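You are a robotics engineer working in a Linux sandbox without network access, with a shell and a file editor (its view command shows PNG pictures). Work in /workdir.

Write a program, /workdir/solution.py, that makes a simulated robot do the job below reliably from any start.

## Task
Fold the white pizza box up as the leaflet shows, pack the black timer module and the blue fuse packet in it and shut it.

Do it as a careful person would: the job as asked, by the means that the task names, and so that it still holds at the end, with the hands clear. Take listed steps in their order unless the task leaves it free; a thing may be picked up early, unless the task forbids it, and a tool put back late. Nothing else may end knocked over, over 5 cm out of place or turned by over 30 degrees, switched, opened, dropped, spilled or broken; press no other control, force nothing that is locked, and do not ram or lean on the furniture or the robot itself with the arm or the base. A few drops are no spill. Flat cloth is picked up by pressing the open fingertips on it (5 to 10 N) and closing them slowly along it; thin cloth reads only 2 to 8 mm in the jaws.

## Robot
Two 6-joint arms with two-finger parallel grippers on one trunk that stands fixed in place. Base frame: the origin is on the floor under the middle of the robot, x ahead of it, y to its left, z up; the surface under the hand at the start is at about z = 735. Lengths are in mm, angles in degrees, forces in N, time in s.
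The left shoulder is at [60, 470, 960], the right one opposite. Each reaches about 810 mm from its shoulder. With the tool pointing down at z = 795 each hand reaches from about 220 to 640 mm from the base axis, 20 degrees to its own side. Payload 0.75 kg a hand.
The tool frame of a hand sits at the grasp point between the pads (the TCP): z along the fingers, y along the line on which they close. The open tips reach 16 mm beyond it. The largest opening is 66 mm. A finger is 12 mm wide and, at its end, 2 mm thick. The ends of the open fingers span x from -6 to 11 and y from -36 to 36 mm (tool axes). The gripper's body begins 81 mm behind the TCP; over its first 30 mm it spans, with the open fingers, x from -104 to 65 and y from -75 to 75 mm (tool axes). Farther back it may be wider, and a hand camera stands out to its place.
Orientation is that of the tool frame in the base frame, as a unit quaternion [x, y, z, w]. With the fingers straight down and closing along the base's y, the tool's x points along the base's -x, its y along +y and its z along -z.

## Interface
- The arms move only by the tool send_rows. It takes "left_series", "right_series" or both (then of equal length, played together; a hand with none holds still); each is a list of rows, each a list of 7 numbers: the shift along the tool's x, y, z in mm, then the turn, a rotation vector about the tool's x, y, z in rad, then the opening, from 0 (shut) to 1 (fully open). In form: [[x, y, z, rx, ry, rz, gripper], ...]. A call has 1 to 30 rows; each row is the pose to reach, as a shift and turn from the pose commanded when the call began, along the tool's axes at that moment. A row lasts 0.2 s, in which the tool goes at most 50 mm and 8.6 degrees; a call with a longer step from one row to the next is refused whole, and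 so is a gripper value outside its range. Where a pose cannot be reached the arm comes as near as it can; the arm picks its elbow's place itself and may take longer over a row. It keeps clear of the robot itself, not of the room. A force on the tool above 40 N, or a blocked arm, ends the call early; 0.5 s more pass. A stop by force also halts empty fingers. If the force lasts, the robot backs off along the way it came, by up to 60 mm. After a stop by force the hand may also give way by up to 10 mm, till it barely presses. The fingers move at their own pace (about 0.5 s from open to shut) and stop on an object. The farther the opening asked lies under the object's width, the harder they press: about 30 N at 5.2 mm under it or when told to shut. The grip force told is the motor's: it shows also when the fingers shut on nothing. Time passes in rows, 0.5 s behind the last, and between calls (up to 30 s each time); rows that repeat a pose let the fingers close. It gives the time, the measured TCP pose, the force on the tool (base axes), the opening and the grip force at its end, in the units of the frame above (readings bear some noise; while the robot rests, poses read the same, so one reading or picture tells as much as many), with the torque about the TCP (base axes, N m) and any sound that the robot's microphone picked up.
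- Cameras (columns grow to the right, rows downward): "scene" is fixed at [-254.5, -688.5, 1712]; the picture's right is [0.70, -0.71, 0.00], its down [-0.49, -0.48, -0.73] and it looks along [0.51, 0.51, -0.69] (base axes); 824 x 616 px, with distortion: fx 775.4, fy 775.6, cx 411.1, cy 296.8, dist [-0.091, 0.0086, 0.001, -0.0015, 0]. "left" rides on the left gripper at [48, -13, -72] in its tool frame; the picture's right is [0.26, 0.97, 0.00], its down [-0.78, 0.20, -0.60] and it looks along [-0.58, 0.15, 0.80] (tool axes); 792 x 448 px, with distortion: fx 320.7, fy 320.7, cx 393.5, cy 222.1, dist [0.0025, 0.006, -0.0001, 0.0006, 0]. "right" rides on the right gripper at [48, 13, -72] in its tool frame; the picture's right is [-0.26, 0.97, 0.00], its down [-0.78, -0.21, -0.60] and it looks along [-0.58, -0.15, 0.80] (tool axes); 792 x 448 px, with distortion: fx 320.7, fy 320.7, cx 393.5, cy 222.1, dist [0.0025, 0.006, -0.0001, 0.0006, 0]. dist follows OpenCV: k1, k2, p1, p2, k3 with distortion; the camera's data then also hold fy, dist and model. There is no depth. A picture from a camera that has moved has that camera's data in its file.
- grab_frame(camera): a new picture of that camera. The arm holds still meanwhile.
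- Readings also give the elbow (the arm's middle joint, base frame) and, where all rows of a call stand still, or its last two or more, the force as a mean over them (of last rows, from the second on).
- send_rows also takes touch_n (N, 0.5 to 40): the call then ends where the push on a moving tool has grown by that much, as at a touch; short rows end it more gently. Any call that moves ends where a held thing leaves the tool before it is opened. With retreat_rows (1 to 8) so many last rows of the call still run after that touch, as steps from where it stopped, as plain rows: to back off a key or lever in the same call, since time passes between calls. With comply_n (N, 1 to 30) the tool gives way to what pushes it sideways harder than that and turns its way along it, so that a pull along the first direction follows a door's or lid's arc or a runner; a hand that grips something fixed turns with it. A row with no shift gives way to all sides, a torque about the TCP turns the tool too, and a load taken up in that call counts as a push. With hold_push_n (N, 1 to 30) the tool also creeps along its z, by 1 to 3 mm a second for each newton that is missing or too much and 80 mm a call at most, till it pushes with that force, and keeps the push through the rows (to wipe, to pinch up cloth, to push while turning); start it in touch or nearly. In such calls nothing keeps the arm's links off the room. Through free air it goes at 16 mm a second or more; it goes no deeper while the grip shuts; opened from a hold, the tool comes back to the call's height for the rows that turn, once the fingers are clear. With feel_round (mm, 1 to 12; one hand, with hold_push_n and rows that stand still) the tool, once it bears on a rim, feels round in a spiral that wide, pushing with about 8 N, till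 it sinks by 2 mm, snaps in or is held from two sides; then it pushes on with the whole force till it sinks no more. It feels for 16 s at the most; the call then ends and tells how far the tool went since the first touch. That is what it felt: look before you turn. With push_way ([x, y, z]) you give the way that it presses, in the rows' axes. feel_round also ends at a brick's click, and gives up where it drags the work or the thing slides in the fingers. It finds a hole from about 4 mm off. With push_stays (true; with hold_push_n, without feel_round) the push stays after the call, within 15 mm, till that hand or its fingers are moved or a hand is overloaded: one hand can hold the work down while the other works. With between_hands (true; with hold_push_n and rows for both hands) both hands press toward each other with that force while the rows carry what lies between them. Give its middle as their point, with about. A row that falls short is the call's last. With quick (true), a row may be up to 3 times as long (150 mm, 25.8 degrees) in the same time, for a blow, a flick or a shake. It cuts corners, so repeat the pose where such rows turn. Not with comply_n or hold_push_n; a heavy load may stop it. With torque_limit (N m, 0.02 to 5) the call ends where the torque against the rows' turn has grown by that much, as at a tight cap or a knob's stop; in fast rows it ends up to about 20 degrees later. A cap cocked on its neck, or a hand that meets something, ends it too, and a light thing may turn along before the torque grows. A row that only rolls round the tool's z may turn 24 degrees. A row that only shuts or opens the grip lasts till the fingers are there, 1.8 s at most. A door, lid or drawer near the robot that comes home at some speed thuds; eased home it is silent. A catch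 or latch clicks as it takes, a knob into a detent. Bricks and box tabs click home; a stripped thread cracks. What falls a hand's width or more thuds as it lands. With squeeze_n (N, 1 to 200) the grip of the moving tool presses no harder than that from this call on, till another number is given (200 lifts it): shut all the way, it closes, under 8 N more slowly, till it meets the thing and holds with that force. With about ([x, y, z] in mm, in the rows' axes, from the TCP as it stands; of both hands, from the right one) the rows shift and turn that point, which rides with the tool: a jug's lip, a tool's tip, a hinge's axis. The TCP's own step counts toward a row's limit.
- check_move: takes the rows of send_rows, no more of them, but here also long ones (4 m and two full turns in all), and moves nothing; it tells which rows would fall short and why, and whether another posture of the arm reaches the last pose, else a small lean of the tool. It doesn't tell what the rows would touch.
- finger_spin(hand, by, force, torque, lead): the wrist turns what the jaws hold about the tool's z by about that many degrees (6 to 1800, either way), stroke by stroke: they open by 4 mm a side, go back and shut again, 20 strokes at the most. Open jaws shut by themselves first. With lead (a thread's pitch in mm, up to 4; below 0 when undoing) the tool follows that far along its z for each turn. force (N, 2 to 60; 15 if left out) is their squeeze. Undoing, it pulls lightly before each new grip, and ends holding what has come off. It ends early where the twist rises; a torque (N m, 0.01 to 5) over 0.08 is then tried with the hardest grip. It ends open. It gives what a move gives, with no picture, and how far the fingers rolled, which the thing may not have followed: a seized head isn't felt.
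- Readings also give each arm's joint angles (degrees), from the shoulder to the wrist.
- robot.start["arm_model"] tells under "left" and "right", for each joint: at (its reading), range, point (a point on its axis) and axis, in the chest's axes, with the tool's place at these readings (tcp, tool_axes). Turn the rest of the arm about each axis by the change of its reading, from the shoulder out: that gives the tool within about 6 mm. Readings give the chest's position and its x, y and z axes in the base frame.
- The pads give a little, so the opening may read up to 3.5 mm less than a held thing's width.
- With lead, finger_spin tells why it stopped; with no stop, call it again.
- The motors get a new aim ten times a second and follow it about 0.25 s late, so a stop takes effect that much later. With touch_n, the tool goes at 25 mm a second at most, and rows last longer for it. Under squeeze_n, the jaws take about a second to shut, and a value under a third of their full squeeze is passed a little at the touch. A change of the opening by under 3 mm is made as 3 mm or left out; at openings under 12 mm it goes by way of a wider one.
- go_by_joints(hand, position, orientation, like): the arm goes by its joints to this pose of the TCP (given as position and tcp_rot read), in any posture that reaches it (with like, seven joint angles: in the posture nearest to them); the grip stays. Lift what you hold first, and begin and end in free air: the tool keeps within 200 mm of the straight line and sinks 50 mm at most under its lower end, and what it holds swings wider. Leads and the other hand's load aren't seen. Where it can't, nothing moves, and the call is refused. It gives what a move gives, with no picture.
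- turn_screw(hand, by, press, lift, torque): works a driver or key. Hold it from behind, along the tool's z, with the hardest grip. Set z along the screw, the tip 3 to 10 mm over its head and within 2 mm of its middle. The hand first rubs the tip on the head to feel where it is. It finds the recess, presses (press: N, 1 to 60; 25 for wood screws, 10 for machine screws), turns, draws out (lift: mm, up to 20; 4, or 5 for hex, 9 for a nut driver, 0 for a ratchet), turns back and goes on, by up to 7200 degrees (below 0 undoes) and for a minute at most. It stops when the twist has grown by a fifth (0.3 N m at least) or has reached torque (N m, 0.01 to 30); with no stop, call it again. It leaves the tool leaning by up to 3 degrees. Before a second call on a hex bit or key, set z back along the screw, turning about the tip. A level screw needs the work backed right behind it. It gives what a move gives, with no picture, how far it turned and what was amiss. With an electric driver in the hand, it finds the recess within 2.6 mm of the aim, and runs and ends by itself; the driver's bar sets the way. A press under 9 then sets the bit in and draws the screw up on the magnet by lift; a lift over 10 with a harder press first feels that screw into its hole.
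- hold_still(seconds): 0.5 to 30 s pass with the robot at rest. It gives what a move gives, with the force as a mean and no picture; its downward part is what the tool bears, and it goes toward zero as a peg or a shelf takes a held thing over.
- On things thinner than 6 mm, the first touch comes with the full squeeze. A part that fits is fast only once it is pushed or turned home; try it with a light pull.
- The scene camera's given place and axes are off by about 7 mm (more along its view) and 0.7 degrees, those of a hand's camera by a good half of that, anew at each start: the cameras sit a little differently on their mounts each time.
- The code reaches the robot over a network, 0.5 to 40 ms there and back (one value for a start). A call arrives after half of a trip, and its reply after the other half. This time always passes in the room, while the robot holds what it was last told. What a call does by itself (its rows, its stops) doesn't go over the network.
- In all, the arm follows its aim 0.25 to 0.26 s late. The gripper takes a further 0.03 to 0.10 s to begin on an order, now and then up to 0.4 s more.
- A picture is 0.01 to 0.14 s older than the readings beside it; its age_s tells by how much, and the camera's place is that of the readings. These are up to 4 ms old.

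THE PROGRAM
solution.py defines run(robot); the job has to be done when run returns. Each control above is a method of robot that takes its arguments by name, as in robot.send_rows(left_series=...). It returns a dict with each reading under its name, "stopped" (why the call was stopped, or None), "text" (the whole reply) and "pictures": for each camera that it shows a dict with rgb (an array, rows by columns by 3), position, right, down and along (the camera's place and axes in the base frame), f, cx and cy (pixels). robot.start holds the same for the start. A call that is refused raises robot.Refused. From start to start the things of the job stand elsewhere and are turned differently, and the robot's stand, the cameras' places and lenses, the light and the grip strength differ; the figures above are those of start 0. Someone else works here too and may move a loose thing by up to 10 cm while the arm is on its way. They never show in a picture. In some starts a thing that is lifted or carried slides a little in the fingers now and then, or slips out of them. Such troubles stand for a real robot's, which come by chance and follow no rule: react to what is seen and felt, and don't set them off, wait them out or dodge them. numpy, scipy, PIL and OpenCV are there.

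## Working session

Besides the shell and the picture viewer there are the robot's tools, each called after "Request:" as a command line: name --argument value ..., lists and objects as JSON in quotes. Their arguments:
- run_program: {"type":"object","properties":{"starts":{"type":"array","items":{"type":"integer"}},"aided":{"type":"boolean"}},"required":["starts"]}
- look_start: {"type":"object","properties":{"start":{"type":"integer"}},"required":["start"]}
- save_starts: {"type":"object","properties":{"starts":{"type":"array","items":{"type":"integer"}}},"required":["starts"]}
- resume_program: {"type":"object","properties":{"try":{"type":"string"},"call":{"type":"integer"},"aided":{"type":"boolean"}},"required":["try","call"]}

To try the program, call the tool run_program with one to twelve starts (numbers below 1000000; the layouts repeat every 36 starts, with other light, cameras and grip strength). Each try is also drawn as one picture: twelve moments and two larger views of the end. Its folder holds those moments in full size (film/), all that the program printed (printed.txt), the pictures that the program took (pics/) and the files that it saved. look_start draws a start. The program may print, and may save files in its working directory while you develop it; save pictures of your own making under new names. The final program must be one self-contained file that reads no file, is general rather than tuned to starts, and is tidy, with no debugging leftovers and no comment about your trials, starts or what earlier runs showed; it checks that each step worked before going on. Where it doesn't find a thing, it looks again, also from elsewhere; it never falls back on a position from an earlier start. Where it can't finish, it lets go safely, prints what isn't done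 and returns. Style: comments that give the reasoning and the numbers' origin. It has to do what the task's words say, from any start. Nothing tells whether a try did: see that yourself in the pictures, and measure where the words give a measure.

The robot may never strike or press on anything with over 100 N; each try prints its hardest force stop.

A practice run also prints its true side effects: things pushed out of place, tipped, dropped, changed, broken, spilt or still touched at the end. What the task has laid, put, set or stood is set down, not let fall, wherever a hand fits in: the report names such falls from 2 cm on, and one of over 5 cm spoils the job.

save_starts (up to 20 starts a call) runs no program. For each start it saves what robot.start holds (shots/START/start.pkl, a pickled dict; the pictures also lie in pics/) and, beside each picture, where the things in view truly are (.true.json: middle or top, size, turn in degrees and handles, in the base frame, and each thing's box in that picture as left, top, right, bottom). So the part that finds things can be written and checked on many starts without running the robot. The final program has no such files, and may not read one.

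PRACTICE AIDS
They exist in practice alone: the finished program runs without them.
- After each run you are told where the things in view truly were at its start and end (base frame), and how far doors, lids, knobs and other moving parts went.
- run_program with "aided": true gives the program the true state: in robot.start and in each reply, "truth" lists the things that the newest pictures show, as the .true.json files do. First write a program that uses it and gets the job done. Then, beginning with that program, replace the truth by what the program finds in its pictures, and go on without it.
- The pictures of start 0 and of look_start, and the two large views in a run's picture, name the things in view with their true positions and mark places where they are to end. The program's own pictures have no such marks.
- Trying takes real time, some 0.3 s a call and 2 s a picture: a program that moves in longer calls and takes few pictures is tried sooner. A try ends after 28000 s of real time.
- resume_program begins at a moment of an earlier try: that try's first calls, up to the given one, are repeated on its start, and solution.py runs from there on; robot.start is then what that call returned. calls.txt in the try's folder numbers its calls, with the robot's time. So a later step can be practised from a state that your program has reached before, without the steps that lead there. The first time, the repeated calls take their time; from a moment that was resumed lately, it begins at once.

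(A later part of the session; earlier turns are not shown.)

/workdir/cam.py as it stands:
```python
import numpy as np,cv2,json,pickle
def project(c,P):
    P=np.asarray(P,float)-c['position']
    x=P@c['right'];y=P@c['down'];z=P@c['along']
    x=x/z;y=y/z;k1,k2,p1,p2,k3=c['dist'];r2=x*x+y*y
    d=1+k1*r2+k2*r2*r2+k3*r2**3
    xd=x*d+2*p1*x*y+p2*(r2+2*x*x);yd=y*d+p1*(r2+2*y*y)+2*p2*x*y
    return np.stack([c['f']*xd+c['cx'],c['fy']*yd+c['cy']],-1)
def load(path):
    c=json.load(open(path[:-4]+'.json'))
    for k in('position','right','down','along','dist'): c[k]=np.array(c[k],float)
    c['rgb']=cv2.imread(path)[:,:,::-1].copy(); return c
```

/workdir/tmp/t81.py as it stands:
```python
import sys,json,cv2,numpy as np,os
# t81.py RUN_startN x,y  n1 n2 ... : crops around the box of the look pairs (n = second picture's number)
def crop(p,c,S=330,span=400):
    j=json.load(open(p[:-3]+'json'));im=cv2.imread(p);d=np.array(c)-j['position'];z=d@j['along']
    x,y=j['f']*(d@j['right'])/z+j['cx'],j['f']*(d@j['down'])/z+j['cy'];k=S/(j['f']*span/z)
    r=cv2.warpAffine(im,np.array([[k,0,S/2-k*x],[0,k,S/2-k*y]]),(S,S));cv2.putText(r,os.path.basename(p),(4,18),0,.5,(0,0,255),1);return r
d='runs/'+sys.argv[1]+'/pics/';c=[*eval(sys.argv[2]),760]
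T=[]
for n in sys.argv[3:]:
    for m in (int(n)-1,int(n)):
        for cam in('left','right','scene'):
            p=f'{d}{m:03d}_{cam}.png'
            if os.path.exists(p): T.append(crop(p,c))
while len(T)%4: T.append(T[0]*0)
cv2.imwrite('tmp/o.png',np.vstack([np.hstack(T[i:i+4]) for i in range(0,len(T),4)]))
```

View /workdir/runs/072_start281/film.png

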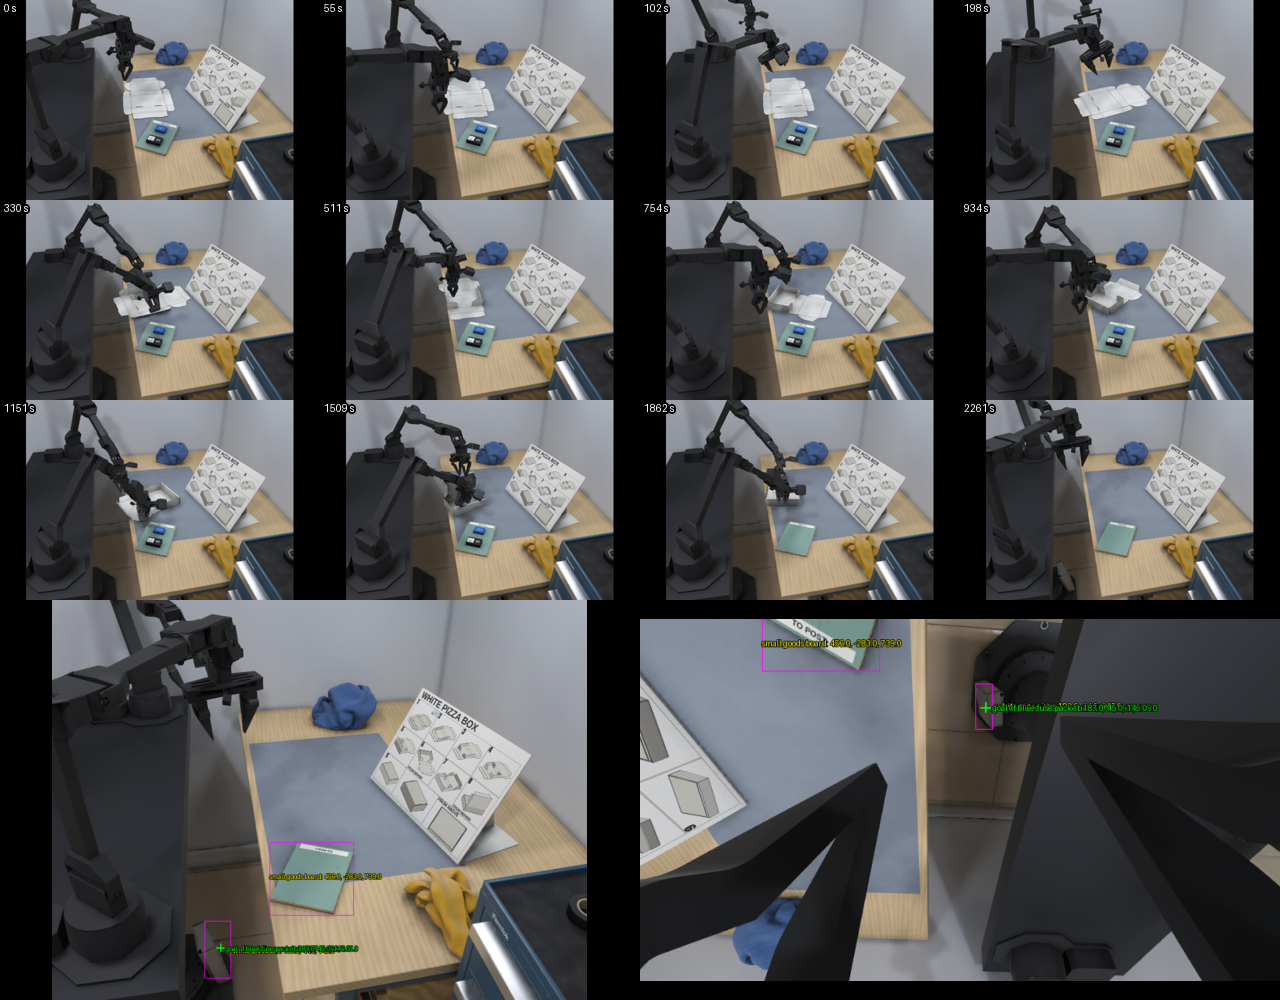

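```bash
cd /workdir && python3 tmp/t81.py 072_start281 "(400,0)" 818 853 883 914 924 936 947 958
```

```text
(no output)
```

```bash
cd /workdir && sed -n '/^class Shut/,$p' src/g_steps.py
```

```text
class Shut(Step):
    """Lead the lid over, tuck the flap in behind the front wall and press the lid home.

    The stage `a` is the sum of the back wall's and the lid's angles. From 150 on the hand forks
    the box's back corner: one finger lies on the lid, the other backs the back wall.
    """
    name, result = 'lid', SHUT
    push = 6.    # from about 10 N on, the fingertip digs into the front wall's thin top and sticks

    def done(self, box):
        return box.shut and self.start(box) >= 174

    def start(self, box):
        return box.total('back', 'lid')

    def bent(self, box, a):
        lid = max(min(box.angle['lid'], 50), a - 90)
        return box.but({'back': a - lid, 'lid': lid})

    def pose(self, box, a, sign, skew):
        V, bent = box.V, self.bent(box, a)
        point, R = bent.on('lid', 0, 104.7 + np.interp(a, [80, 140, 146], [100, 104, 43.5]), -1)
        if a < 81:    # so far the lid overhangs, and the finger's side bears on its end
            point = bent.on('lid', 0, 217.7, -1)[0] - np.interp(a, [45, 81], [16, 13]) * (V * sind(9) + Z * cosd(9))
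        # Friction may keep the hand 10 mm short, so the second finger comes down well behind the corner and then closes in.
        width, tilt = np.interp(a, [149, 150], [OPEN, 54]), np.interp(a, [100, 135, 146, 149, 165, 181], [30, 22, 22, 40, 33, 31])
        force = min(np.interp(a, [90, 140, 149], [2, 2.8, 4.5]), (a - self.start(box)) / 20)
        load = unit(R[:, 2] - Z * np.interp(a, [100, 140], [0, 1])) * force
        return Pose(point, leaning(-V, tilt, sign * V) @ Ry(skew), finger(-sign, width + 2), width, load)

    def tucker(self, box, v, h, sign, skew):
        """On the front wall the fingertips' end is kept level: a corner would dig into a crease and stick there."""
        R = leaning(box.V, 45, sign * box.V) @ Ry(skew)
        return Pose(box.at(0, v, h), frame(R[:, 2], sign * Z) if h == WALL else R)

    def team(self, box):
        box = box.but(place=(0, 0, 0))
        lead = Strokes(SKEWS, lambda *way: [self.pose(box, a, *way) for a in (self.start(box), 135, 146, 150, 156, 166)], NOTHING)
        spots = (-57, WALL), (-57, WALL), (-57, WALL), (-92, 100), (-47, 68), (-51, 50)
        return Team(lead, Strokes(SKEWS, lambda *way: [self.tucker(box, *spot, *way) for spot in spots], NOTHING))

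    def hold_pose(self):
        return self.tucker(self.box, -57, WALL, *self.helps[0])

    def on_flap(self, a, fold):
        """The tucking fingertip 24 mm down the flap, whose crease takes 0.09 N for each degree beyond its rest."""
        point, R = self.bent(self.box, a).but({'flap': fold}).on('flap', 0, 241.7, -1)
        return self.tucker(self.box, *self.box.local(point)[1:], *self.helps[0]).but(load=R[:, 2] * .09 * max(fold - 52, 0))

    def steer(self, goals, within, rounds):
        """Bring soft arms to their goals against the card, adding 0.35 N for each mm that they are short."""
        for _ in range(rounds):
            self.bot.play([Path(arm).to(goal.but(load=goal.load + self.extra[arm]), 2) for arm, goal in goals.items()])
            short = {arm: goal.point - arm.point(goal.at) for arm, goal in goals.items()}
            for arm in goals:
                short[arm] -= self.box.U * (self.box.U @ short[arm])
                self.extra[arm] = np.clip(self.extra[arm] + .35 * short[arm], -5, 5)
            if max(map(norm, short.values())) < within:
                break
        return max(map(norm, short.values()))

    def tuck(self):
        """The flap's edge passes the front wall from 98 degrees on, while the lid is 19 degrees open or more.
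        The fingertip sticks to the card, so its track sets both the flap's and the lid's angle. It aims 9 degrees
        beyond, since the back wall gives way, and the leading hand lags so as not to bring the lid down early."""
        arm, helper, V = self.arm, self.helper, self.box.V
        self.extra = {arm: np.zeros(3), helper: np.zeros(3)}
        Path(helper).relax().by(Z * 7, 2).wait(1).by(Z * 40 - V * 38).to(self.on_flap(150, 15).slack(Z * 6 - V * 10)).play()
        self.steer({arm: self.at(150), helper: self.on_flap(150, 15)}, 1.5, 4)
        for a, fold, lag in (*np.linspace((150, 40, 0), (155, 107, 3), 6), (159, 106, 2.5), (163, 104.5, 1), (166, 102, 0)):
            tip, lid = self.on_flap(a, fold), self.at(a - lag)
            lid = lid.but(load=lid.load - V * (V @ tip.load))
            # A fingertip that has to push much harder than reckoned is too near the crease or on the flap's edge.
            if self.steer({arm: lid, helper: tip}, 2.5, 4 if fold > 100 else 2) > 6 or self.extra[helper] @ V > 4.9:
                raise Trouble('the flap did not go in')
        Path(helper).relax().by(Z * 5 - V * 25).play(Path(arm).to(self.at(168), 2))

    def run(self):
        arm, V = self.arm, self.box.V
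        start = self.start(self.box)
        # A lid that has sprung back half way is seen only to about 10 degrees.
        self.engage(self.at(start).slack(V * (45 if 70 < start < 160 else 22) + Z * 20))
        start = self.start(self.box)
        Path(arm).to(self.at(start), 4).play()
        if not self.box.shut:
            Path(arm).through(map(self.at, (*steps(start, 140, 4), *steps(140, 149, .7), *steps(149, 150, .35)))).play()
            self.tuck()
        path = Path(arm).through(self.at(a).but(load=-7 * Z) for a in (170, 174, 178, 181))
        path.to(path.end.but(load=-16 * Z), 4).play()
        self.bot.hold(10)
        self.leave(Path(arm).relax().by(Z * 8 + V * 4, 3).by(Z * 45 + V * 12, 5))


class Move:
    """One straight stroke that shifts and turns the box by `move`, and how well the arms could do it."""

    def __init__(self, room, box, move):
        self.move = move
        boxes = [self.along(box, t) for t in np.linspace(0, 1, 7)]
        lying = lying_room(room, box, box.place + np.outer([0, *self.parts()], move))
        score, self.hand, way, helps = self.team(boxes).choose(room, (0, 0, 0))
        self.score, self.ways = min(score, lying.min() - min(lying[0] - 8, 7)), (way, *helps)

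    def along(self, box, t):
        return box.but(place=box.place + self.move * t)

    def parts(self):
        """Fractions of the stroke, one for each row, 8 mm apart."""
        return steps(0, 1, 8 / (norm(self.move * SLIDE_MM) + 16))


class Slide(Move):
    """Drag the flat blank with a fingertip of each hand; card grips the pads better than the mat.

    A panel rubs on the mat at its corners, so the fingertips steer well only near corners far apart.
    One of them may slip, so a stroke is kept too short to shove anything far.
    """
    longest = 100.
    SPOTS = {(s * u, v): name + tag * (name == 'side') for s, tag in ((-1, '-'), (1, '+')) for name, u, v in (
        ('flap', 58, 236), ('lid', 72, 200), ('back', 76, 83), ('side', 113, 0), ('front', 76, -85), ('inner', 70, -135))}

    def team(self, boxes):
        spots = [spot for spot, name in self.SPOTS.items() if all(boxes[0].angle[NAMES[i]] < 5 for i in family(NAMES.index(name)))]
        strokes = []
        for directions in ((-80, -45, -10), (10, 45, 80)):
            ways = {way: abs(way[2] - 27) / 8 for way in fingertip_ways(spots, directions, (10, 20, 32), (0,))}
            strokes.append(Strokes(ways, lambda spot, *way: [fingertip(b.at(*spot, CARD), *way) for b in boxes[::3]], NOTHING, True))
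        team = Team(*strokes, hands=('left',))
        team.gaps[0] = np.minimum(team.gaps[0], (cdist(*(s.point[:, 0] for s in strokes)) - 140) / 8)
        return team

    def perform(self, eyes):
        bot = eyes.bot

        def tips(t):
            return [fingertip(self.along(eyes.box, t).at(*spot, CARD), *way) for spot, *way in self.ways]
        bot.travel({arm: tip.slack(Z * 25) for arm, tip in zip(bot.arms, tips(0))}, eyes.headroom())
        eyes.glance(bot.left, strict=True)
        # The finger that goes farther does the work, while pressing with the other mostly adds friction.
        lengths = np.array([norm(b.point - a.point) for a, b in zip(tips(0), tips(1))])
        pushes = 5 + 12 * lengths / lengths.max()
        bot.play([Path(arm).to(tip.slack(Z * 6), 2).to(tip.but(load=-Z * push), 4) for arm, tip, push in zip(bot.arms, tips(0), pushes)])
        paths, start = [Path(arm) for arm in bot.arms], np.array([arm.point(arm.goal.at) for arm in bot.arms])
        for t in self.parts():
            for path, tip, push in zip(paths, tips(t), pushes):
                along = tip.point - path.end.point
                path.append(tip.but(load=(.4 * along / max(norm(along), 2) - Z) * push))    # friction on the mat
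        bot.play(paths)
        end = np.array([arm.point(arm.goal.at) for arm in bot.arms])
        bot.play([Path(arm).to(arm.goal.but(point=np.append(point[:2], TABLE + CARD), load=-Z * 5), 1).relax().by(Z * 40)
                  for arm, point in zip(bot.arms, end)])
        # The box has gone as the fingertips have, unless they slipped.
        turn = wrap(np.subtract(*(atand(*(line[0] - line[1])[1::-1]) for line in (end, start))))
        origin = end.mean(0) + Rz(turn) @ (eyes.box.at(0, 0) - start.mean(0))
        eyes.box = eyes.box.but(place=(*origin[:2], wrap(eyes.box.place[2] + turn)))


class Draw(Move):
    """Draw the box along by a side wall, lifted by 2 mm so that only its own weight rubs on the mat."""
    longest = np.inf

    def team(self, boxes):
        ways = {way: cost for way, cost in PINCHES.items() if boxes[0].angle['side+' if way[0] > 0 else 'side-'] > 65}
        strokes = Strokes(ways, lambda *way: [wall_pinch(box, 0, *way) for box in boxes], NOTHING)
        strokes.clear = Strokes(ways, lambda *way: [wall_pinch(boxes[0], 0, *way)], boxes[0].standing()).clear
        return Team(strokes)

    def perform(self, eyes):
        bot, arm = eyes.bot, getattr(eyes.bot, self.hand)

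        def pinch(t):
            return wall_pinch(self.along(eyes.box, t), 0, *self.ways[0])
        bot.travel({arm: pinch(0).slack(-40 * pinch(0).R[:, 2], width=30), bot.other(arm): parked(bot.other(arm))}, eyes.headroom())
        eyes.glance(arm, strict=True)
        Path(arm).to(pinch(0).but(width=30), 4).play()
        arm.settle()
        arm.pinch(pinch(0), 16)
        try:
            Path(arm).by(2 * Z, 2).through(pinch(t).but(2 * Z) for t in self.parts()).to(pinch(1), 2).play(laden=True)
        finally:
            p, R = arm.tool()    # the box has come as far as the hand has
            eyes.box = self.along(eyes.box, min(self.parts(), key=lambda t: norm(pinch(t).p - p) + norm(rvec(pinch(t).R.T @ R))))
        Path(arm).by(0, 3, width=28).by(-45 * arm.goal.R[:, 2]).play(squeeze_n=200)
```

View /workdir/tmp/o.png

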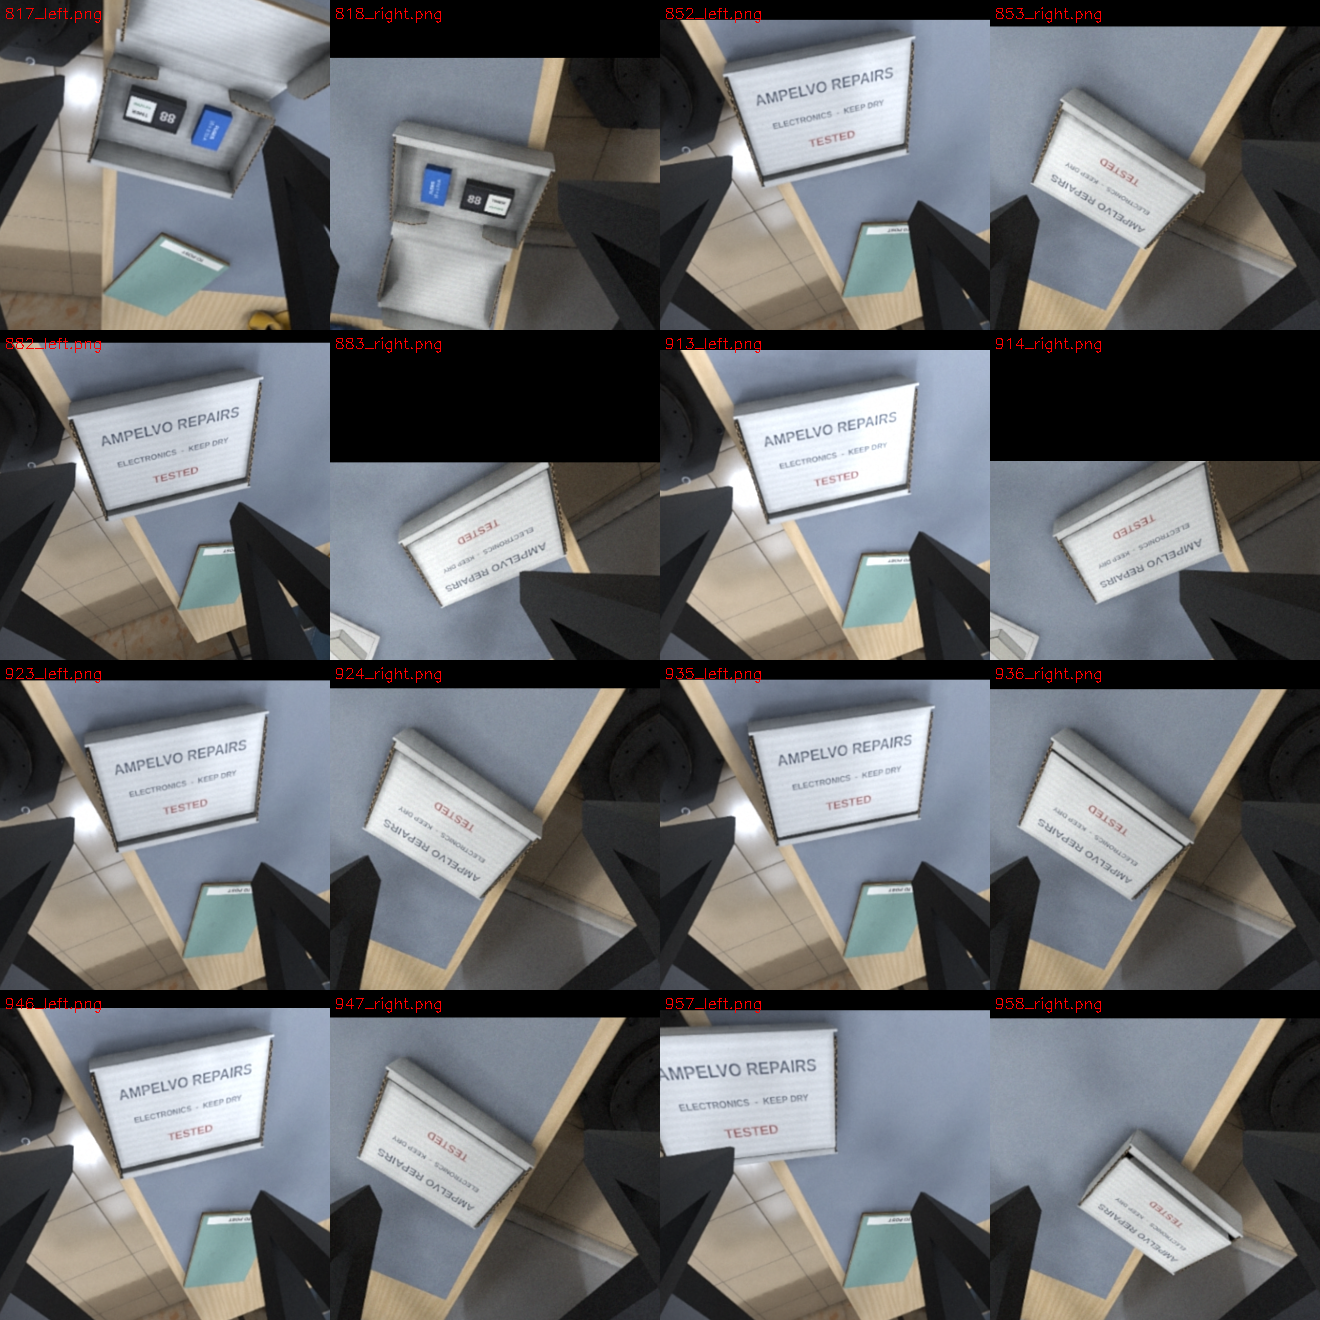

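```bash
cd /workdir && cat tmp/t83.py; sed -n '/^class Box/,$p' src/c_box.py; grep -n "^SHUT\|^ROLLED" src/c_box.py; sed -n 1,45p src/c_box.py
```

```text
from lib import *
from lib import _B
# t83.py RUN CALRUN "place" "angles" n1 n2 ..: track an unaided try's looks offline
st=pickle.load(open(f'/workdir/runs/{sys.argv[2]}/state.pkl','rb'));d=f'/workdir/runs/{sys.argv[1]}/pics/'
def view(n,hand):
    pic=load(f'{d}{n:03d}_{hand}.png');v=View(pic);place,axes=MOUNT[hand];R=v.R@axes.T;U,_,Vt=np.linalg.svd(R);R=U@Vt;q=solve(hand,v.p-R@place,R)[0]
    arm=Arm.__new__(Arm);arm.hand=hand;arm.cal=st['cal'][hand=='right'];return View(pic,*arm.camera(q))
box=Box(eval(sys.argv[3]),{**Box(angles=ROLLED).locked(),**eval(sys.argv[4])})
for a in sys.argv[5:]:
    n,*res=a.split(':');n=int(n);res=eval(res[0].replace('=',':')) if res else {}
    V=[view(n-1,'left'),view(n,'right')];best=None
    for turn in(0,-45,45,-90,90):
        b=track(V,box.but(place=box.place+[0,0,turn]),res)
        if b:
            c,e=agreement(V,b)
            if c.sum()>.7*e.sum(): best=b;break
    if not best: print(n,'lost');continue
    box=best;fl=[(round(merit(V,box.but({'flap':a}),CARRIES[NAMES.index('flap')])),a) for a in range(-6,90,3)]
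    print(n,box.place,{k:round(v) for k,v in box.angle.items() if k in('back','lid','flap','wing-','wing+','front','top','inner')},c.sum(),e.sum(),'flap edges',c[6],e[6],sorted(fl)[::-1][:4],flush=True)
class Box:
    """Where the base lies (x, y, yaw) and how far each crease is folded."""

    def __init__(self, place=(0, 0, 0), angles=()):
        self.place = np.array(place, float)
        self.angle = {**dict.fromkeys(NAMES, 0.), **dict(angles)}
        self.R, self.origin = Rz(self.place[2]), np.array([*self.place[:2], 0])
        self.U, self.V = self.R.T[:2]

    def but(self, angles=(), place=None):
        return Box(self.place if place is None else place, {**self.angle, **dict(angles)})

    def total(self, *names):
        return sum(self.angle[name] for name in names)

    @property
    def rolled(self):
        """Let go without being latched, the front wall springs back to about 52 degrees."""
        return self.angle['front'] > 78 and self.total(*ROLLED) > 240

    @property
    def raised(self):
        """Swung upright and let go, the back wall springs back to about 45 degrees."""
        return self.total('back', 'lid') >= 33

    @property
    def shut(self):
        """Let go without being tucked in, back wall and lid spring back to about 50 degrees each."""
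        return self.rolled and self.angle['back'] > 72 and self.total('back', 'lid') > 160

    def locked(self):
        """The angles that the latched front wall and the tucked flap leave no choice in."""
        walls = {name + tag: 89.5 for name in ('side', 'front ear') for tag in '-+'}
        return {**ROLLED, **walls, **{name: SHUT[name] for name in ('back', 'flap') if self.shut}} if self.rolled else {}

    def at(self, u, v, h=0.):
        return self.origin + self.R @ [u, v, TABLE + h]

    def local(self, point):
        return (point - self.at(0, 0)) @ self.R

    def placed(self, pose):
        """A pose worked out for a box at the origin, carried over to this one."""
        return pose.but(point=self.origin + self.R @ pose.point, R=self.R @ pose.R, load=self.R @ pose.load)

    def frames(self):
        """For every panel the turn and shift that take (u, v, 0) of the blank to its middle plane."""
        R, t = rmat(AXIS * np.array([self.angle[name] for name in NAMES])[:, None]), np.zeros((len(NAMES), 3))
        R[0], t[0] = self.R, self.at(0, 0, CARD / 2)
        for i, parent in list(enumerate(PARENT))[1:]:
            R[i] = R[parent] @ R[i]
            t[i] = t[parent] + (R[parent] - R[i]) @ CREASE[i]
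        return R, t

    def on(self, name, u, v, side=0):
        """A point of a panel, on its inner face (side 1) or outer face (-1), and the panel's axes."""
        R, t = (part[NAMES.index(name)] for part in self.frames())
        return t + R @ [u, v, side * CARD / 2], R

    def crease(self, name):
        """Middle of a crease, the way its panel points when unfolded, and the panel's depth."""
        parent, crease, way, outline = PANELS[name]
        point, R = self.on(parent, *crease)
        return point, R @ [*way, 0], ((np.array(outline) - crease) @ way).max()

    def points(self):
        R, t = self.frames()
        return t[POINT_PANEL] + np.einsum('nij,nj->ni', R[POINT_PANEL], POINTS)

    def rim(self):
        """The corners of all panels, and points 15 mm apart at most between them."""
        rings = (t + np.array(PANELS[name][3]) @ R[:, :2].T for name, R, t in zip(NAMES, *self.frames()))
        return np.vstack([np.linspace(a, b, int(norm(b - a) / 15) + 1, False)
                          for ring in rings for a, b in zip(ring, np.roll(ring, -1, 0))])

    def standing(self):
        """Small balls that cover whatever stands up from the table."""
        points = self.points()
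        return np.insert(points[points[:, 2] > TABLE + 8], 3, 3., axis=1)
37:ROLLED = {'front': 89., 'top': 83., 'inner': 96.}    # its creases once the tabs are in the slots
38:SHUT = {'back': 87., 'lid': 94., 'flap': 86.}    # the lid's once the flap is tucked in behind it


# ---------------------------------------------------------------- the box
def both_halves(points):
    return points + [(-u, v) for u, v in points[::-1]]


# The flat blank in (u, v), measured in close pictures. For each panel: the panel that it hangs on,
# the middle of that crease, the direction from the crease to the free edge, and the outline.
CARD = 3.
PANELS = {
    'base': (None, (0, 0), (0, 0), both_halves([(91.5, -61.5), (91.5, 61.5)])),
    'front': ('base', (0, -61.5), (0, -1), both_halves([(92.8, -104.5), (92.8, -61.5)])),
    'top': ('front', (0, -104.5), (0, -1), both_halves([(88.9, -111.3), (88.9, -104.5)])),
    'inner': ('top', (0, -111.3), (0, -1), both_halves(
        [(33, -152.3), (34, -155.3), (67, -155.3), (68, -152.3), (85.4, -152.3), (88.5, -111.3)])),
    'back': ('base', (0, 61.5), (0, 1), both_halves([(91.45, 61.5), (91.45, 104.7)])),
    'lid': ('back', (0, 104.7), (0, 1), both_halves([(87.9, 104.7), (87.9, 217.7)])),
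    'flap': ('lid', (0, 217.7), (0, 1), both_halves([(82.3, 217.7), (70.8, 252.2)]))}
PANELS.update({
    name + tag: (parent, (s * crease[0], crease[1]), (s * way[0], way[1]), [(s * u, v) for u, v in outline][::s])
    for s, tag in ((-1, '-'), (1, '+')) for name, parent, crease, way, outline in (
        ('side', 'base', (91.5, 0), (1, 0), [(91.5, -58.4), (134.3, -58.4), (134.3, 58.4), (91.5, 58.4)]),
        ('front ear', 'side' + tag, (113.3, -58.2), (0, -1),
         [(94.5, -114.1), (122.3, -114.1), (132.2, -94), (132.2, -58.2), (94.5, -58.2)]),
        ('back ear', 'side' + tag, (113.3, 58.2), (0, 1),
         [(94.5, 58.2), (132.3, 58.2), (132.3, 88.5), (122.5, 108.4), (94.5, 108.4)]),
        ('wing', 'lid', (86.9, 173), (1, 0),
         [(86.9, 110.3), (94, 111.5), (100.6, 116.2), (109.3, 126.3), (116.3, 137.9), (121.9, 149.5),
          (121.9, 197.3), (86.9, 211.2)]))})
SLOTS = [[(u, -52.8), (u + 36.6, -52.8), (u + 36.6, -57.45), (u, -57.45)] for u in (-68.5, 31.9)]
NAMES = list(PANELS)
PARENT = [NAMES.index(parent) if parent else -1 for parent, *_ in PANELS.values()]
CREASE = np.array([[*panel[1], 0.] for panel in PANELS.values()])
AXIS = np.array([[way[1], -way[0], 0.] for _, _, way, _ in PANELS.values()])
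WALL = 46.    # height of the rolled front wall
ROLLED = {'front': 89., 'top': 83., 'inner': 96.}    # its creases once the tabs are in the slots
SHUT = {'back': 87., 'lid': 94., 'flap': 86.}    # the lid's once the flap is tucked in behind it


def family(i):
    """A panel and all those that it hangs on."""
    return [i] + family(PARENT[i]) if i >= 0 else []
```

View /workdir/tmp/ends072.png

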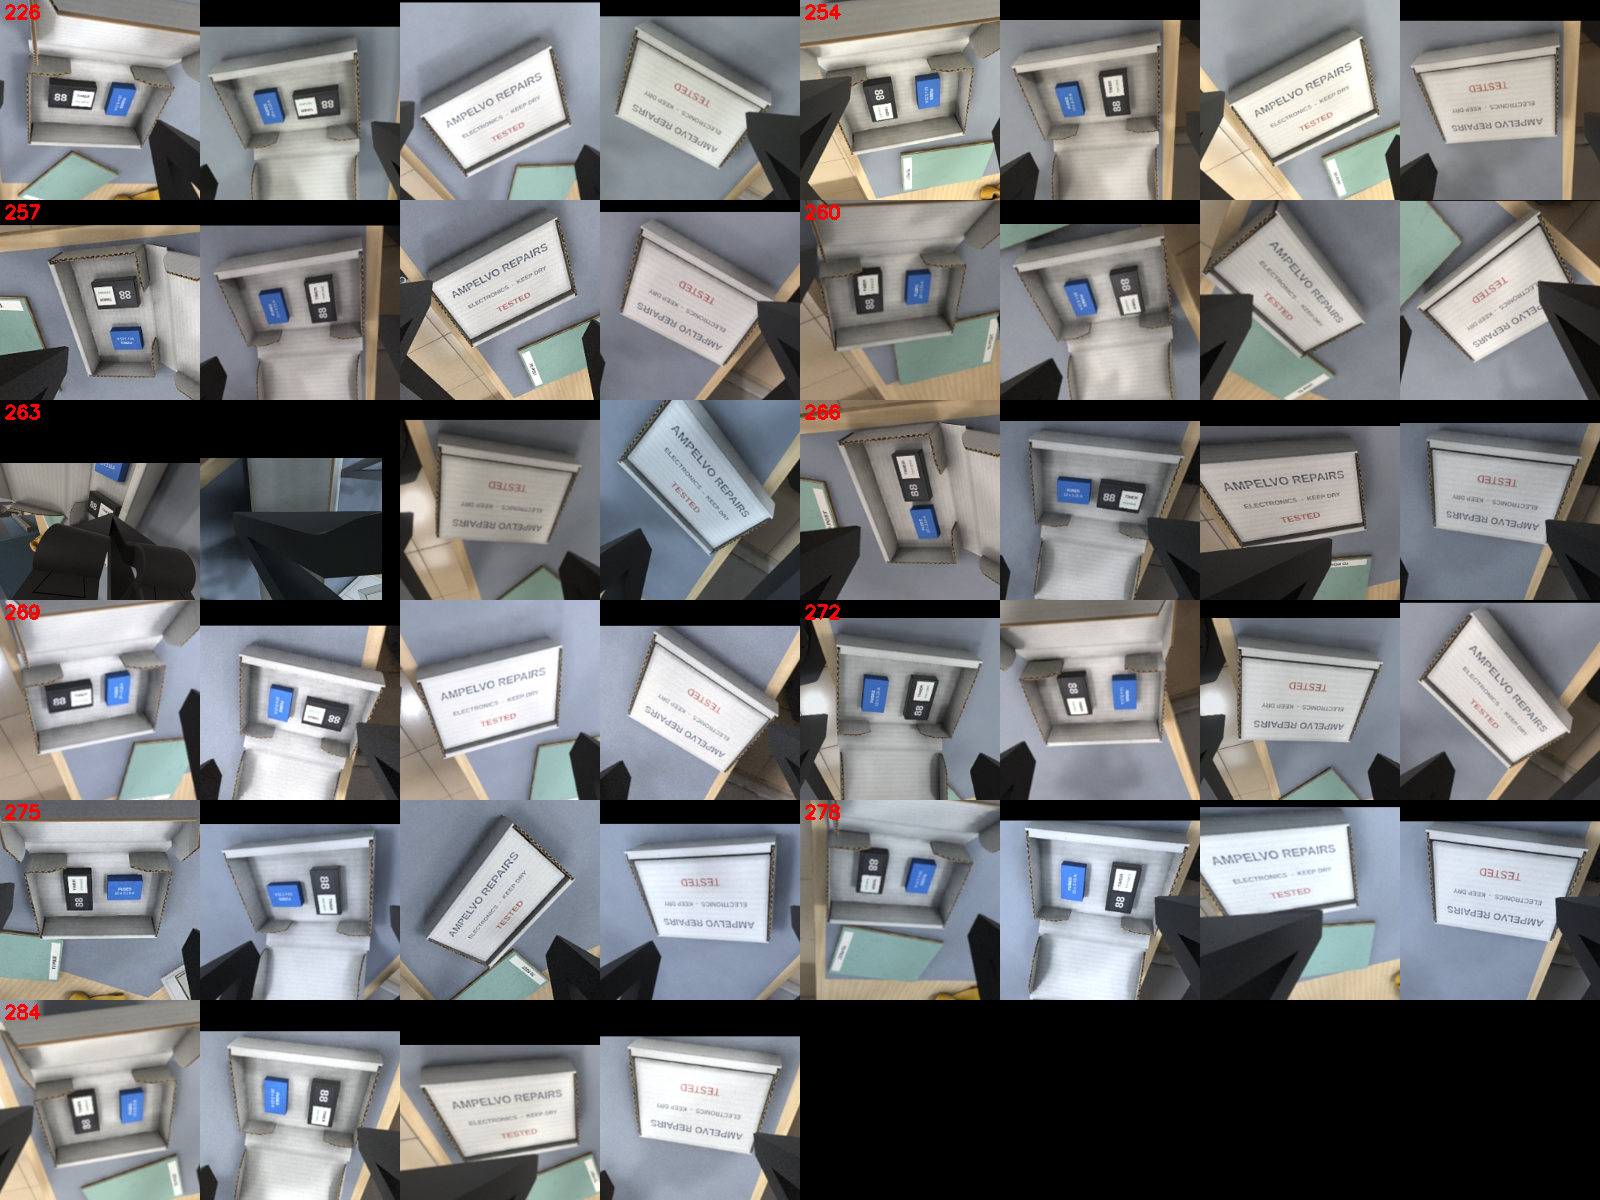

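```bash
cd /workdir && cat mk.sh; cat src/z_debug.py; cat tmp/lib.py; cat res2.py; ls tmp/x*.py
```

```text
#!/bin/bash
cd /workdir; cat src/[a-y]_*.py src/z_debug.py ${1:-exp.py} > solution.py; python3 -m py_compile solution.py

# ---------------- practice-only helpers
import builtins,traceback,pickle
np.set_printoptions(precision=1,suppress=True,linewidth=200)
_LOG=[];_REC=[];_N=[0];TRUTH={}
def print(*a): _LOG.append(' '.join(str(x) for x in a))
class _Spy:
    def __init__(s,r): s._r=r;s.start=r.start;s.Refused=r.Refused;_tr(r.start)
    def __getattr__(s,k):
        f=getattr(s._r,k)
        def g(**kw):
            _N[0]+=1
            r=f(**kw);_tr(r)
            if r.get('stopped'): print('  [stopped]',_N[0],r['stopped'][:140])
            for a,b in r.items():
                if 'reach' in a or 'sound' in a or not a.startswith(('left','right','time','chest','taken','stop','text','pictures','truth','hardest','the ')): print('  [key]',_N[0],a[:12],str(b)[:130])
            for l in r['text'].split('\n'):
                if not l.startswith(('left','right','time','chest','taken','stop','hardest','heard')): print('  [txt]',_N[0],l[:140])
            _REC.append((k,kw,{a:b for a,b in r.items() if a not in('pictures','text')}))
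            return r
        return g
def _tr(r):
    for e in r.get('truth') or []: TRUTH[e['name'].replace('white pizza box ','')]=dict(e,n=_N[0])
TN={'white pizza box':('base',0,0),'front wall':('front',0,-83.2),'wall top':('top',0,-108.2),'inner wall':('inner',0,-132.5),'back wall':('back',0,83.3),'lid':('lid',0,161.3),'lid flap':('flap',0,234.9)}
for w,s,t in(('left',-1,'-'),('right',1,'+')):
    TN.update({w+' side':('side'+t,s*113.2,0),w+' front ear':('front ear'+t,s*113,-85.3),w+' back ear':('back ear'+t,s*113,82.6),w+' lid wing':('wing'+t,s*102.7,164)})
def true_box():
    last=max(e['n'] for e in TRUTH.values());b=TRUTH['white pizza box']
    box=Box((*b['centre'][:2],b['yaw']),{TN[n][0]:e['now'] for n,e in TRUTH.items() if n in TN and 'now' in e})
    use=[n for n,e in TRUTH.items() if n in TN and e['n']>=last-1]
    def res(x):
        R,t=box.but(place=x).frames();return np.concatenate([(t[NAMES.index(TN[n][0])]+R[NAMES.index(TN[n][0])]@[*TN[n][1:],0]-TRUTH[n]['centre'])[:2] for n in use]+[(x-box.place)*.05])
    return box.but(place=least_squares(res,box.place,loss='soft_l1').x)
def short(n): return (''.join(w[0] for w in n.split()) if ' ' in n else n[:2])+(n[-1] if n[-1] in '+-' else '')
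def angles(b=None):
    b=b or true_box();return f'#{_N[0]} '+' '.join(f"{short(n)}={a:.0f}" for n,a in b.angle.items() if abs(a)>=1.5)+f" |{b.place}"

import time,base64,zlib
STATE=dict(marks={},gauge=None);RESUME=None;OVERRIDE=False;_T0=time.time()
def mine():
    t=true_box();a,b=STATE['gauge'];return t.but(place=[*(b.origin+b.R@a.R.T@(t.origin-a.origin))[:2],wrap(t.place[2]+b.place[2]-a.place[2])])
def off(box,t):
    last=max(e['n'] for e in TRUTH.values());fresh={TN[n][0] for n,e in TRUTH.items() if n in TN and e['n']>=last-1}
    d=difference(box.place,t.place);da={n:box.angle[n]-t.angle[n] for n in NAMES if n in fresh}
    return d,da,f'off {d} '+' '.join(f'{short(n)}{a:+.0f}' for n,a in da.items() if abs(a)>2.5)
_track=track
def track(views,box,result,*a):
    n=_N[0]-len(views);STATE['marks'][n]=(box.place,box.angle,dict(result),STATE.get('stage',0));t0=time.process_time()
    b=_track(views,box,result,*a)
    if not TRUTH: print('  look',n,angles(b) if b else None);return b
    t=mine();STATE.setdefault('truth',{})[n]=(t.place,t.angle)
    if b:
        d,da,text=off(b,t);c,e=agreement(views,b);bad=norm(d*SLIDE_MM)>6 or max(abs(a) for n,a in da.items() if n not in('top','inner'))>7
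        print('  look',n,angles(t).split(' ',1)[1],text,f'{c.sum():.0f}/{e.sum()} {time.process_time()-t0:.1f}s','BAD'*int(bad))
    else: print('  look',n,angles(t),'LOST')
    return t if OVERRIDE and (not b or bad) else b
_glance=Eyes.glance
def glance(self,arm,*a,**k):
    before=self.box;view=self.view;vs=[]
    self.view=lambda c:(vs.append(view(c)),vs[0])[1]
    try: _glance(self,arm,*a,**k)
    finally:
        del self.view;c,e=agreement(vs,self.box);STATE.setdefault('glances',{})[_N[0]]=(before.place,before.angle,a)
        print('    glance',_N[0],arm.hand,f'{c.sum():.0f}/{e.sum()}',difference(self.box.place,before.place),off(self.box,mine())[2] if TRUTH else '')
Eyes.glance=glance
def main(robot):
    if RESUME: _N[0]=RESUME[0]
    J=Job(robot);E=J.eyes;first=0
    if RESUME:
        STATE.update(pickle.loads(zlib.decompress(base64.b64decode(RESUME[1]))));E.room=Room.__new__(Room);E.room.__dict__.update(STATE['room'])
        if STATE.get('g'): STATE['gauge']=[Box(p) for p in STATE['g']]
        for a,c in zip(J.bot.arms,STATE['cal']): a.cal=c;a.forget()
        J.bot.restate();place,angle,result,first=STATE['marks'][RESUME[0]];E.box=Box(place,angle);STATE['stage']=first
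    else:
        E.calibrate();STATE.update(cal=[a.cal for a in J.bot.arms],room=E.room.__dict__,place=E.box.place);result={}
        if TRUTH: STATE['gauge']=true_box(),E.box;STATE['g']=[b.place for b in STATE['gauge']]
    J.look(result);stages=leaflet(Box(STATE['place']))
    for i in range(first,min(len(stages),LAST+1)):
        STATE['stage']=i;J.finish(stages[i],sum(stages[i+1:],[]));print(f"-- stage {i} done, robot {J.bot.reply['time_s']:.0f} s, real {time.time()-_T0:.0f} s")
    J.bot.hold(10);J.look()
    if LAST>8: J.finish(stages[-1],[]);print('-- all done')
LAST=99
class Enough(Exception): pass
def fine(cls,rows=3,stop=True):
    old=cls.run;eng=cls.engage
    def engage(self,*a): eng(self,*a);Bot.ROWS=rows
    def run(self):
        try: old(self)
        except Trouble as t:
            print('trouble',t)
            if not stop: raise
        finally: Bot.ROWS=30
        if stop: raise Enough
    cls.run=run;cls.engage=engage
def run(robot):
    try: main(_Spy(robot))
    except Exception: print(traceback.format_exc()[-900:]);builtins.print(traceback.format_exc()[-200:])
    open('log.txt','w').write('\n'.join(_LOG).replace('np.float64','')+'\n');pickle.dump(_REC,open('rec.pkl','wb'));STATE['gauge']=None;pickle.dump(STATE,open('state.pkl','wb'))
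_settle=Arm.settle
def settle(self):
    _settle(self)
    if self.short()>3 or norm(self.read('ft_force'))>12: print('    short',_N[0],round(self.short(),1),self.read('ft_force'))
Arm.settle=settle
def _wrap(cls,name,before=None,after=None):
    old=getattr(cls,name)
    def new(self,*a,**k):
        if before: before(self,*a)
        r=old(self,*a,**k)
        if after: after(self,r,*a)
        return r
    setattr(cls,name,new)
_wrap(Step,'perform',lambda s,e,*plan:print('STEP',s,round(s._score),list(plan)))
_wrap(Step,'plan',after=lambda s,r,*a:setattr(s,'_score',r[0]))
for _c in(Slide,Draw): _wrap(_c,'perform',lambda m,e:print('slide',m.move,round(m.score),m.ways,m.hand))
_wrap(Good,'match',after=lambda g,r,*a:setattr(g,'_best',max(r[0],getattr(g,'_best',0))))
_wrap(Good,'find',lambda g,*a:setattr(g,'_best',0),lambda g,r,*a:print('    find',_N[0],g.name,r,round(g._best,2),g.foot,g.yaw))
_wrap(Eyes,'fit_arms',after=lambda e,r,shots:len(shots)>10 and print('misfit',np.round(r,1),e.box.place))
_wrap(Shut,'steer',after=lambda s,r,*a:print('    steer',round(r,1),*(x@s.box.R[:,1:] for x in s.extra.values())))
_bp=best_place
def best_place(*a):
    r=_bp(*a);print('goal',PLACES[r[0]],round(r[1]));return r
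def attempt(self,action,*a):
    try: action(*a);return True
    except Exception as t:
        print('Trying again:',t if isinstance(t,Trouble) else 'BUG '+traceback.format_exc()[-600:]);self.let_go();return False
Job.attempt=attempt
def print(*a):
    if a[0]!='Next:': _LOG.append(' '.join(str(x) for x in a))
_wrap(Good,'unmoved',lambda g,*a:setattr(g,'_best',0),lambda g,r,*a:print('    near',_N[0],g.name,r,round(g._best,2)))
#!/usr/bin/env python3
"""res2.py CALRUN CALL STAGE "place" "angles" [extra python]: resume an unaided try with another run's calibration."""
import sys,pickle,zlib,base64,os,numpy as np
s=pickle.load(open(f'/workdir/runs/{sys.argv[1]}/state.pkl','rb'));n=int(sys.argv[2])
A={'front':89,'top':83,'inner':96,**{k+t:89.5 for k in('side','front ear','back ear') for t in'-+'},**eval(sys.argv[5])}
s['marks']={n:(np.array(eval(sys.argv[4]),float),A,{},int(sys.argv[3]))};s.pop('truth',0);s.pop('glances',0)
open('/workdir/tmp/res.py','w').write(f"RESUME=({n},'{base64.b64encode(zlib.compress(pickle.dumps(s))).decode()}')\n"+'\n'.join(sys.argv[6:])+'\n')
os.system('/workdir/mk.sh tmp/res.py')
tmp/x152.py
tmp/xpress.py
tmp/xshut.pycat: tmp/lib.py: No such file or directory
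```

```bash
cd /workdir && cat lib.py; ls runs | tr '\n' ' '; ls runs/072_start281/pics/*.png | sed 's/.*\///' | sort -n | head -32 | tr '\n' ' '
```

```text
import glob
exec(''.join(open(f).read() for f in sorted(glob.glob('/workdir/src/[a-y]_*.py'))))
import pickle,json,time,sys
np.set_printoptions(precision=1,suppress=True,linewidth=200)
from cam import load
def draw(view,box,k=1):
    im=cv2.resize(np.uint8(view.rgb)[...,::-1],None,fx=k,fy=k,interpolation=cv2.INTER_CUBIC);e=Edges(view,box,2)
    for p,c in zip(e.pixel,e.confirmed()): cv2.circle(im,tuple(np.int32(((p+.5)*k-.5)*16)),int(16*1.2),(0,200,0) if c else (0,0,255),-1,cv2.LINE_AA,4)
    return im
class Replay:
    """Plays back a recorded try, whatever the arguments."""
    class Refused(Exception): pass
    def __init__(s,run):
        s.dir=sorted(glob.glob(f'/workdir/runs/{run}*'),key=len)[0]; s.rec=pickle.load(open(s.dir+'/rec.pkl','rb')); s.i=0
        s.pics=[p for p in sorted(glob.glob(s.dir+'/pics/*.png'),key=lambda p:int(p.split('/')[-1].split('_')[0])) if not p.split('/')[-1].startswith('000')]; s.k=0
        s.start=dict(s.rec[0][2])
    def __getattr__(s,name):
        def f(**kw):
            while s.rec[s.i][0]!=name and (name=='grab_frame' or s.rec[s.i][0]!='grab_frame'): s.i+=1
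            k,a,r=s.rec[s.i]
            if k!=name: return dict(s.last)
            if name=='send_rows':
                while s.i+1<len(s.rec) and s.rec[s.i+1][0]=='send_rows': s.i+=1
                k,a,r=s.rec[s.i]
            s.i+=1; r=dict(r)
            if name=='grab_frame': r['pictures']={a['camera']:load(s.pics[s.k])}; s.k+=1
            else: s.last=r
            return r
        return f
def frames_of(run):
    """All grabbed pictures of a try: (call, camera, picture, last readings, truth so far)."""
    r=Replay(run); out=[]; reply={}; truth={}
    for i,(k,a,x) in enumerate(r.rec):
        reply={**reply,**x}
        for e in x.get('truth') or []: truth={**truth,e['name'].replace('white pizza box ',''):dict(e,n=i+1)}
        if k=='grab_frame': out.append((i+1,a['camera'],r.pics[r.k],reply,truth)); r.k+=1
    return out
class _B: pass
def looks(run):
    """{call: (views, last box, result, true box)} for each look of a try."""
    d=sorted(glob.glob(f'/workdir/runs/{run}*'))[0];st=pickle.load(open(d+'/state.pkl','rb'));F=frames_of(run);out={}
    n0=min(st['marks']) if not F or F[0][0]<min(st['marks']) and 'RESUME=(' in open(d+'/solution.py').read() else 0
    n0=int(re.search(r'RESUME=\((\d+)',open(d+'/solution.py').read())[1]) if n0 else 0
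    def view(n):
        (_,c,p,reply,_),=[f for f in F if f[0]+n0==n];bot=_B();bot.reply=reply;arm=Arm(bot,c);arm.cal=st['cal'][c=='right'];return View(load(p),*arm.camera())
    for n,(place,angle,result,stage) in st['marks'].items():
        try: out[n]=([view(n+1),view(n+2)],Box(place,angle),result,Box(*st['truth'][n]) if n in st.get('truth',{}) else None)
        except ValueError: pass
    return out
def pic(run,n):
    """View and state of call n of a try."""
    d=sorted(glob.glob(f'/workdir/runs/{run}*'),key=len)[0];st=pickle.load(open(d+'/state.pkl','rb'));F=frames_of(d.split('/')[-1]+'/')if 0 else frames_of(d.split('/')[-1])
    src=open(d+'/solution.py').read();n0=int(re.search(r'RESUME=\((\d+)',src)[1]) if 'RESUME=(' in src else 0
    (_,c,p,reply,truth),=[f for f in F if f[0]+n0==n];bot=_B();bot.reply=reply;arm=Arm(bot,c);arm.cal=st['cal'][c=='right'];return View(load(p),*arm.camera()),st,arm,truth
TN={'white pizza box':('base',0,0),'front wall':('front',0,-83.2),'wall top':('top',0,-108.2),'inner wall':('inner',0,-132.5),'back wall':('back',0,83.3),'lid':('lid',0,161.3),'lid flap':('flap',0,234.9)}
for w,s,t in(('left',-1,'-'),('right',1,'+')):
    TN.update({w+' side':('side'+t,s*113.2,0),w+' front ear':('front ear'+t,s*113,-85.3),w+' back ear':('back ear'+t,s*113,82.6),w+' lid wing':('wing'+t,s*102.7,164)})
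def truth_box(T,st):
    last=max(e['n'] for e in T.values());b=T['white pizza box']
    box=Box((*b['centre'][:2],b['yaw']),{TN[n][0]:e['now'] for n,e in T.items() if n in TN and 'now' in e})
    use=[n for n,e in T.items() if n in TN and e['n']>=last-1]
    def res(x):
        R,t=box.but(place=x).frames();return np.concatenate([(t[NAMES.index(TN[n][0])]+R[NAMES.index(TN[n][0])]@[*TN[n][1:],0]-T[n]['centre'])[:2] for n in use]+[(x-box.place)*.05])
    t=box.but(place=least_squares(res,box.place,loss='soft_l1').x);a,b=[Box(p) for p in st['g']]
    return t.but(place=[*(b.origin+b.R@a.R.T@(t.origin-a.origin))[:2],wrap(t.place[2]+b.place[2]-a.place[2])])
def all_glances(run):
    d=sorted(glob.glob(f'/workdir/runs/{run}*'),key=len)[0];st=pickle.load(open(d+'/state.pkl','rb'))
    for n,c,p,reply,T in frames_of(run):
        if n in st['glances']:
            bot=_B();bot.reply=reply;arm=Arm(bot,c);arm.cal=st['cal'][c=='right'];place,angle,loose=st['glances'][n]
            yield n,View(load(p),*arm.camera()),arm,Box(place,angle),loose,truth_box(T,st) if T else None
002_start1 004_start0 005_start0 006_start0 007_start0 008_start0 008_start33 009_start33 010_start33 011_start33 012_start33 013_start33 014_start33 015_start33 016_start33 017_start33 018_start33 019_start33 020_start33 021_start33 022_start33 023_start33 024_start33 025_start33 026_start33 027_start33 028_start33 029_start33 030_start33 031_start33 032_start33 033_start33 034_start33 035_start33 036_start33 037_start33 038_start33 039_start33 040_start33 041_start33 042_start17 042_start33 043_start33 044_start33 045_start33 046_start0 046_start17 046_start23 046_start30 046_start33 046_start4 047_start4 048_start0 048_start17 048_start23 048_start30 048_start33 048_start4 049_start23 050_start4 051_start1 051_start10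 051_start2 051_start28 051_start3 051_start5 051_start6 051_start7 051_start8 051_start9 052_start10 052_start11 052_start12 052_start13 052_start14 052_start2 052_start28 052_start3 052_start7 052_start8 053_start51 053_start52 053_start54 053_start55 053_start56 053_start57 053_start58 053_start60 053_start61 053_start62 054_start57 055_start36 055_start40 055_start53 055_start59 055_start63 055_start65 055_start66 055_start67 055_start68 055_start69 055_start70 055_start71 056_start37 056_start38 056_start39 056_start41 056_start42 056_start45 056_start51 056_start53 056_start64 056_start66 056_start70 056_start71 057_start70 058_start100 058_start103 058_start106 058_start109 058_start112 058_start115 058_start118 058_start121 058_start124 058_start127 058_start130 058_start133 059_start137 059_start140 059_start143 059_start146 059_start149 059_start152 059_start155 059_start158 059_start161 059_start164 059_start167 059_start170 060_start149 060_start152 060_start185 060_start188 061_start149 062_start152 063_start152 064_start152 065_start152 066_start152 067_start152 068_start152 069_start174 069_start177 069_start180 069_start183 069_start186 069_start189 069_start192 069_start195 069_start198 069_start201 069_start204 069_start207 070_start217 070_start220 070_start223 070_start226 070_start229 070_start232 070_start235 070_start238 070_start241 070_start244 070_start247 070_start250 071_start226 072_start226 072_start254 072_start257 072_start260 072_start263 072_start266 072_start269 072_start272 072_start275 072_start278 072_start281 072_start284 000_left.png 000_right.png 000_scene.png 004_scene.png 007_left.png 012_left.png 014_left.png 017_left.png 019_left.png 022_left.png 024_left.png 026_left.png 029_left.png 033_left.png 036_left.png 041_right.png 043_right.png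 046_right.png 049_right.png 051_right.png 053_right.png 056_right.png 059_right.png 062_right.png 064_right.png 069_left.png 070_right.png 074_left.png 080_left.png 081_right.png 084_left.png 091_left.png 
```

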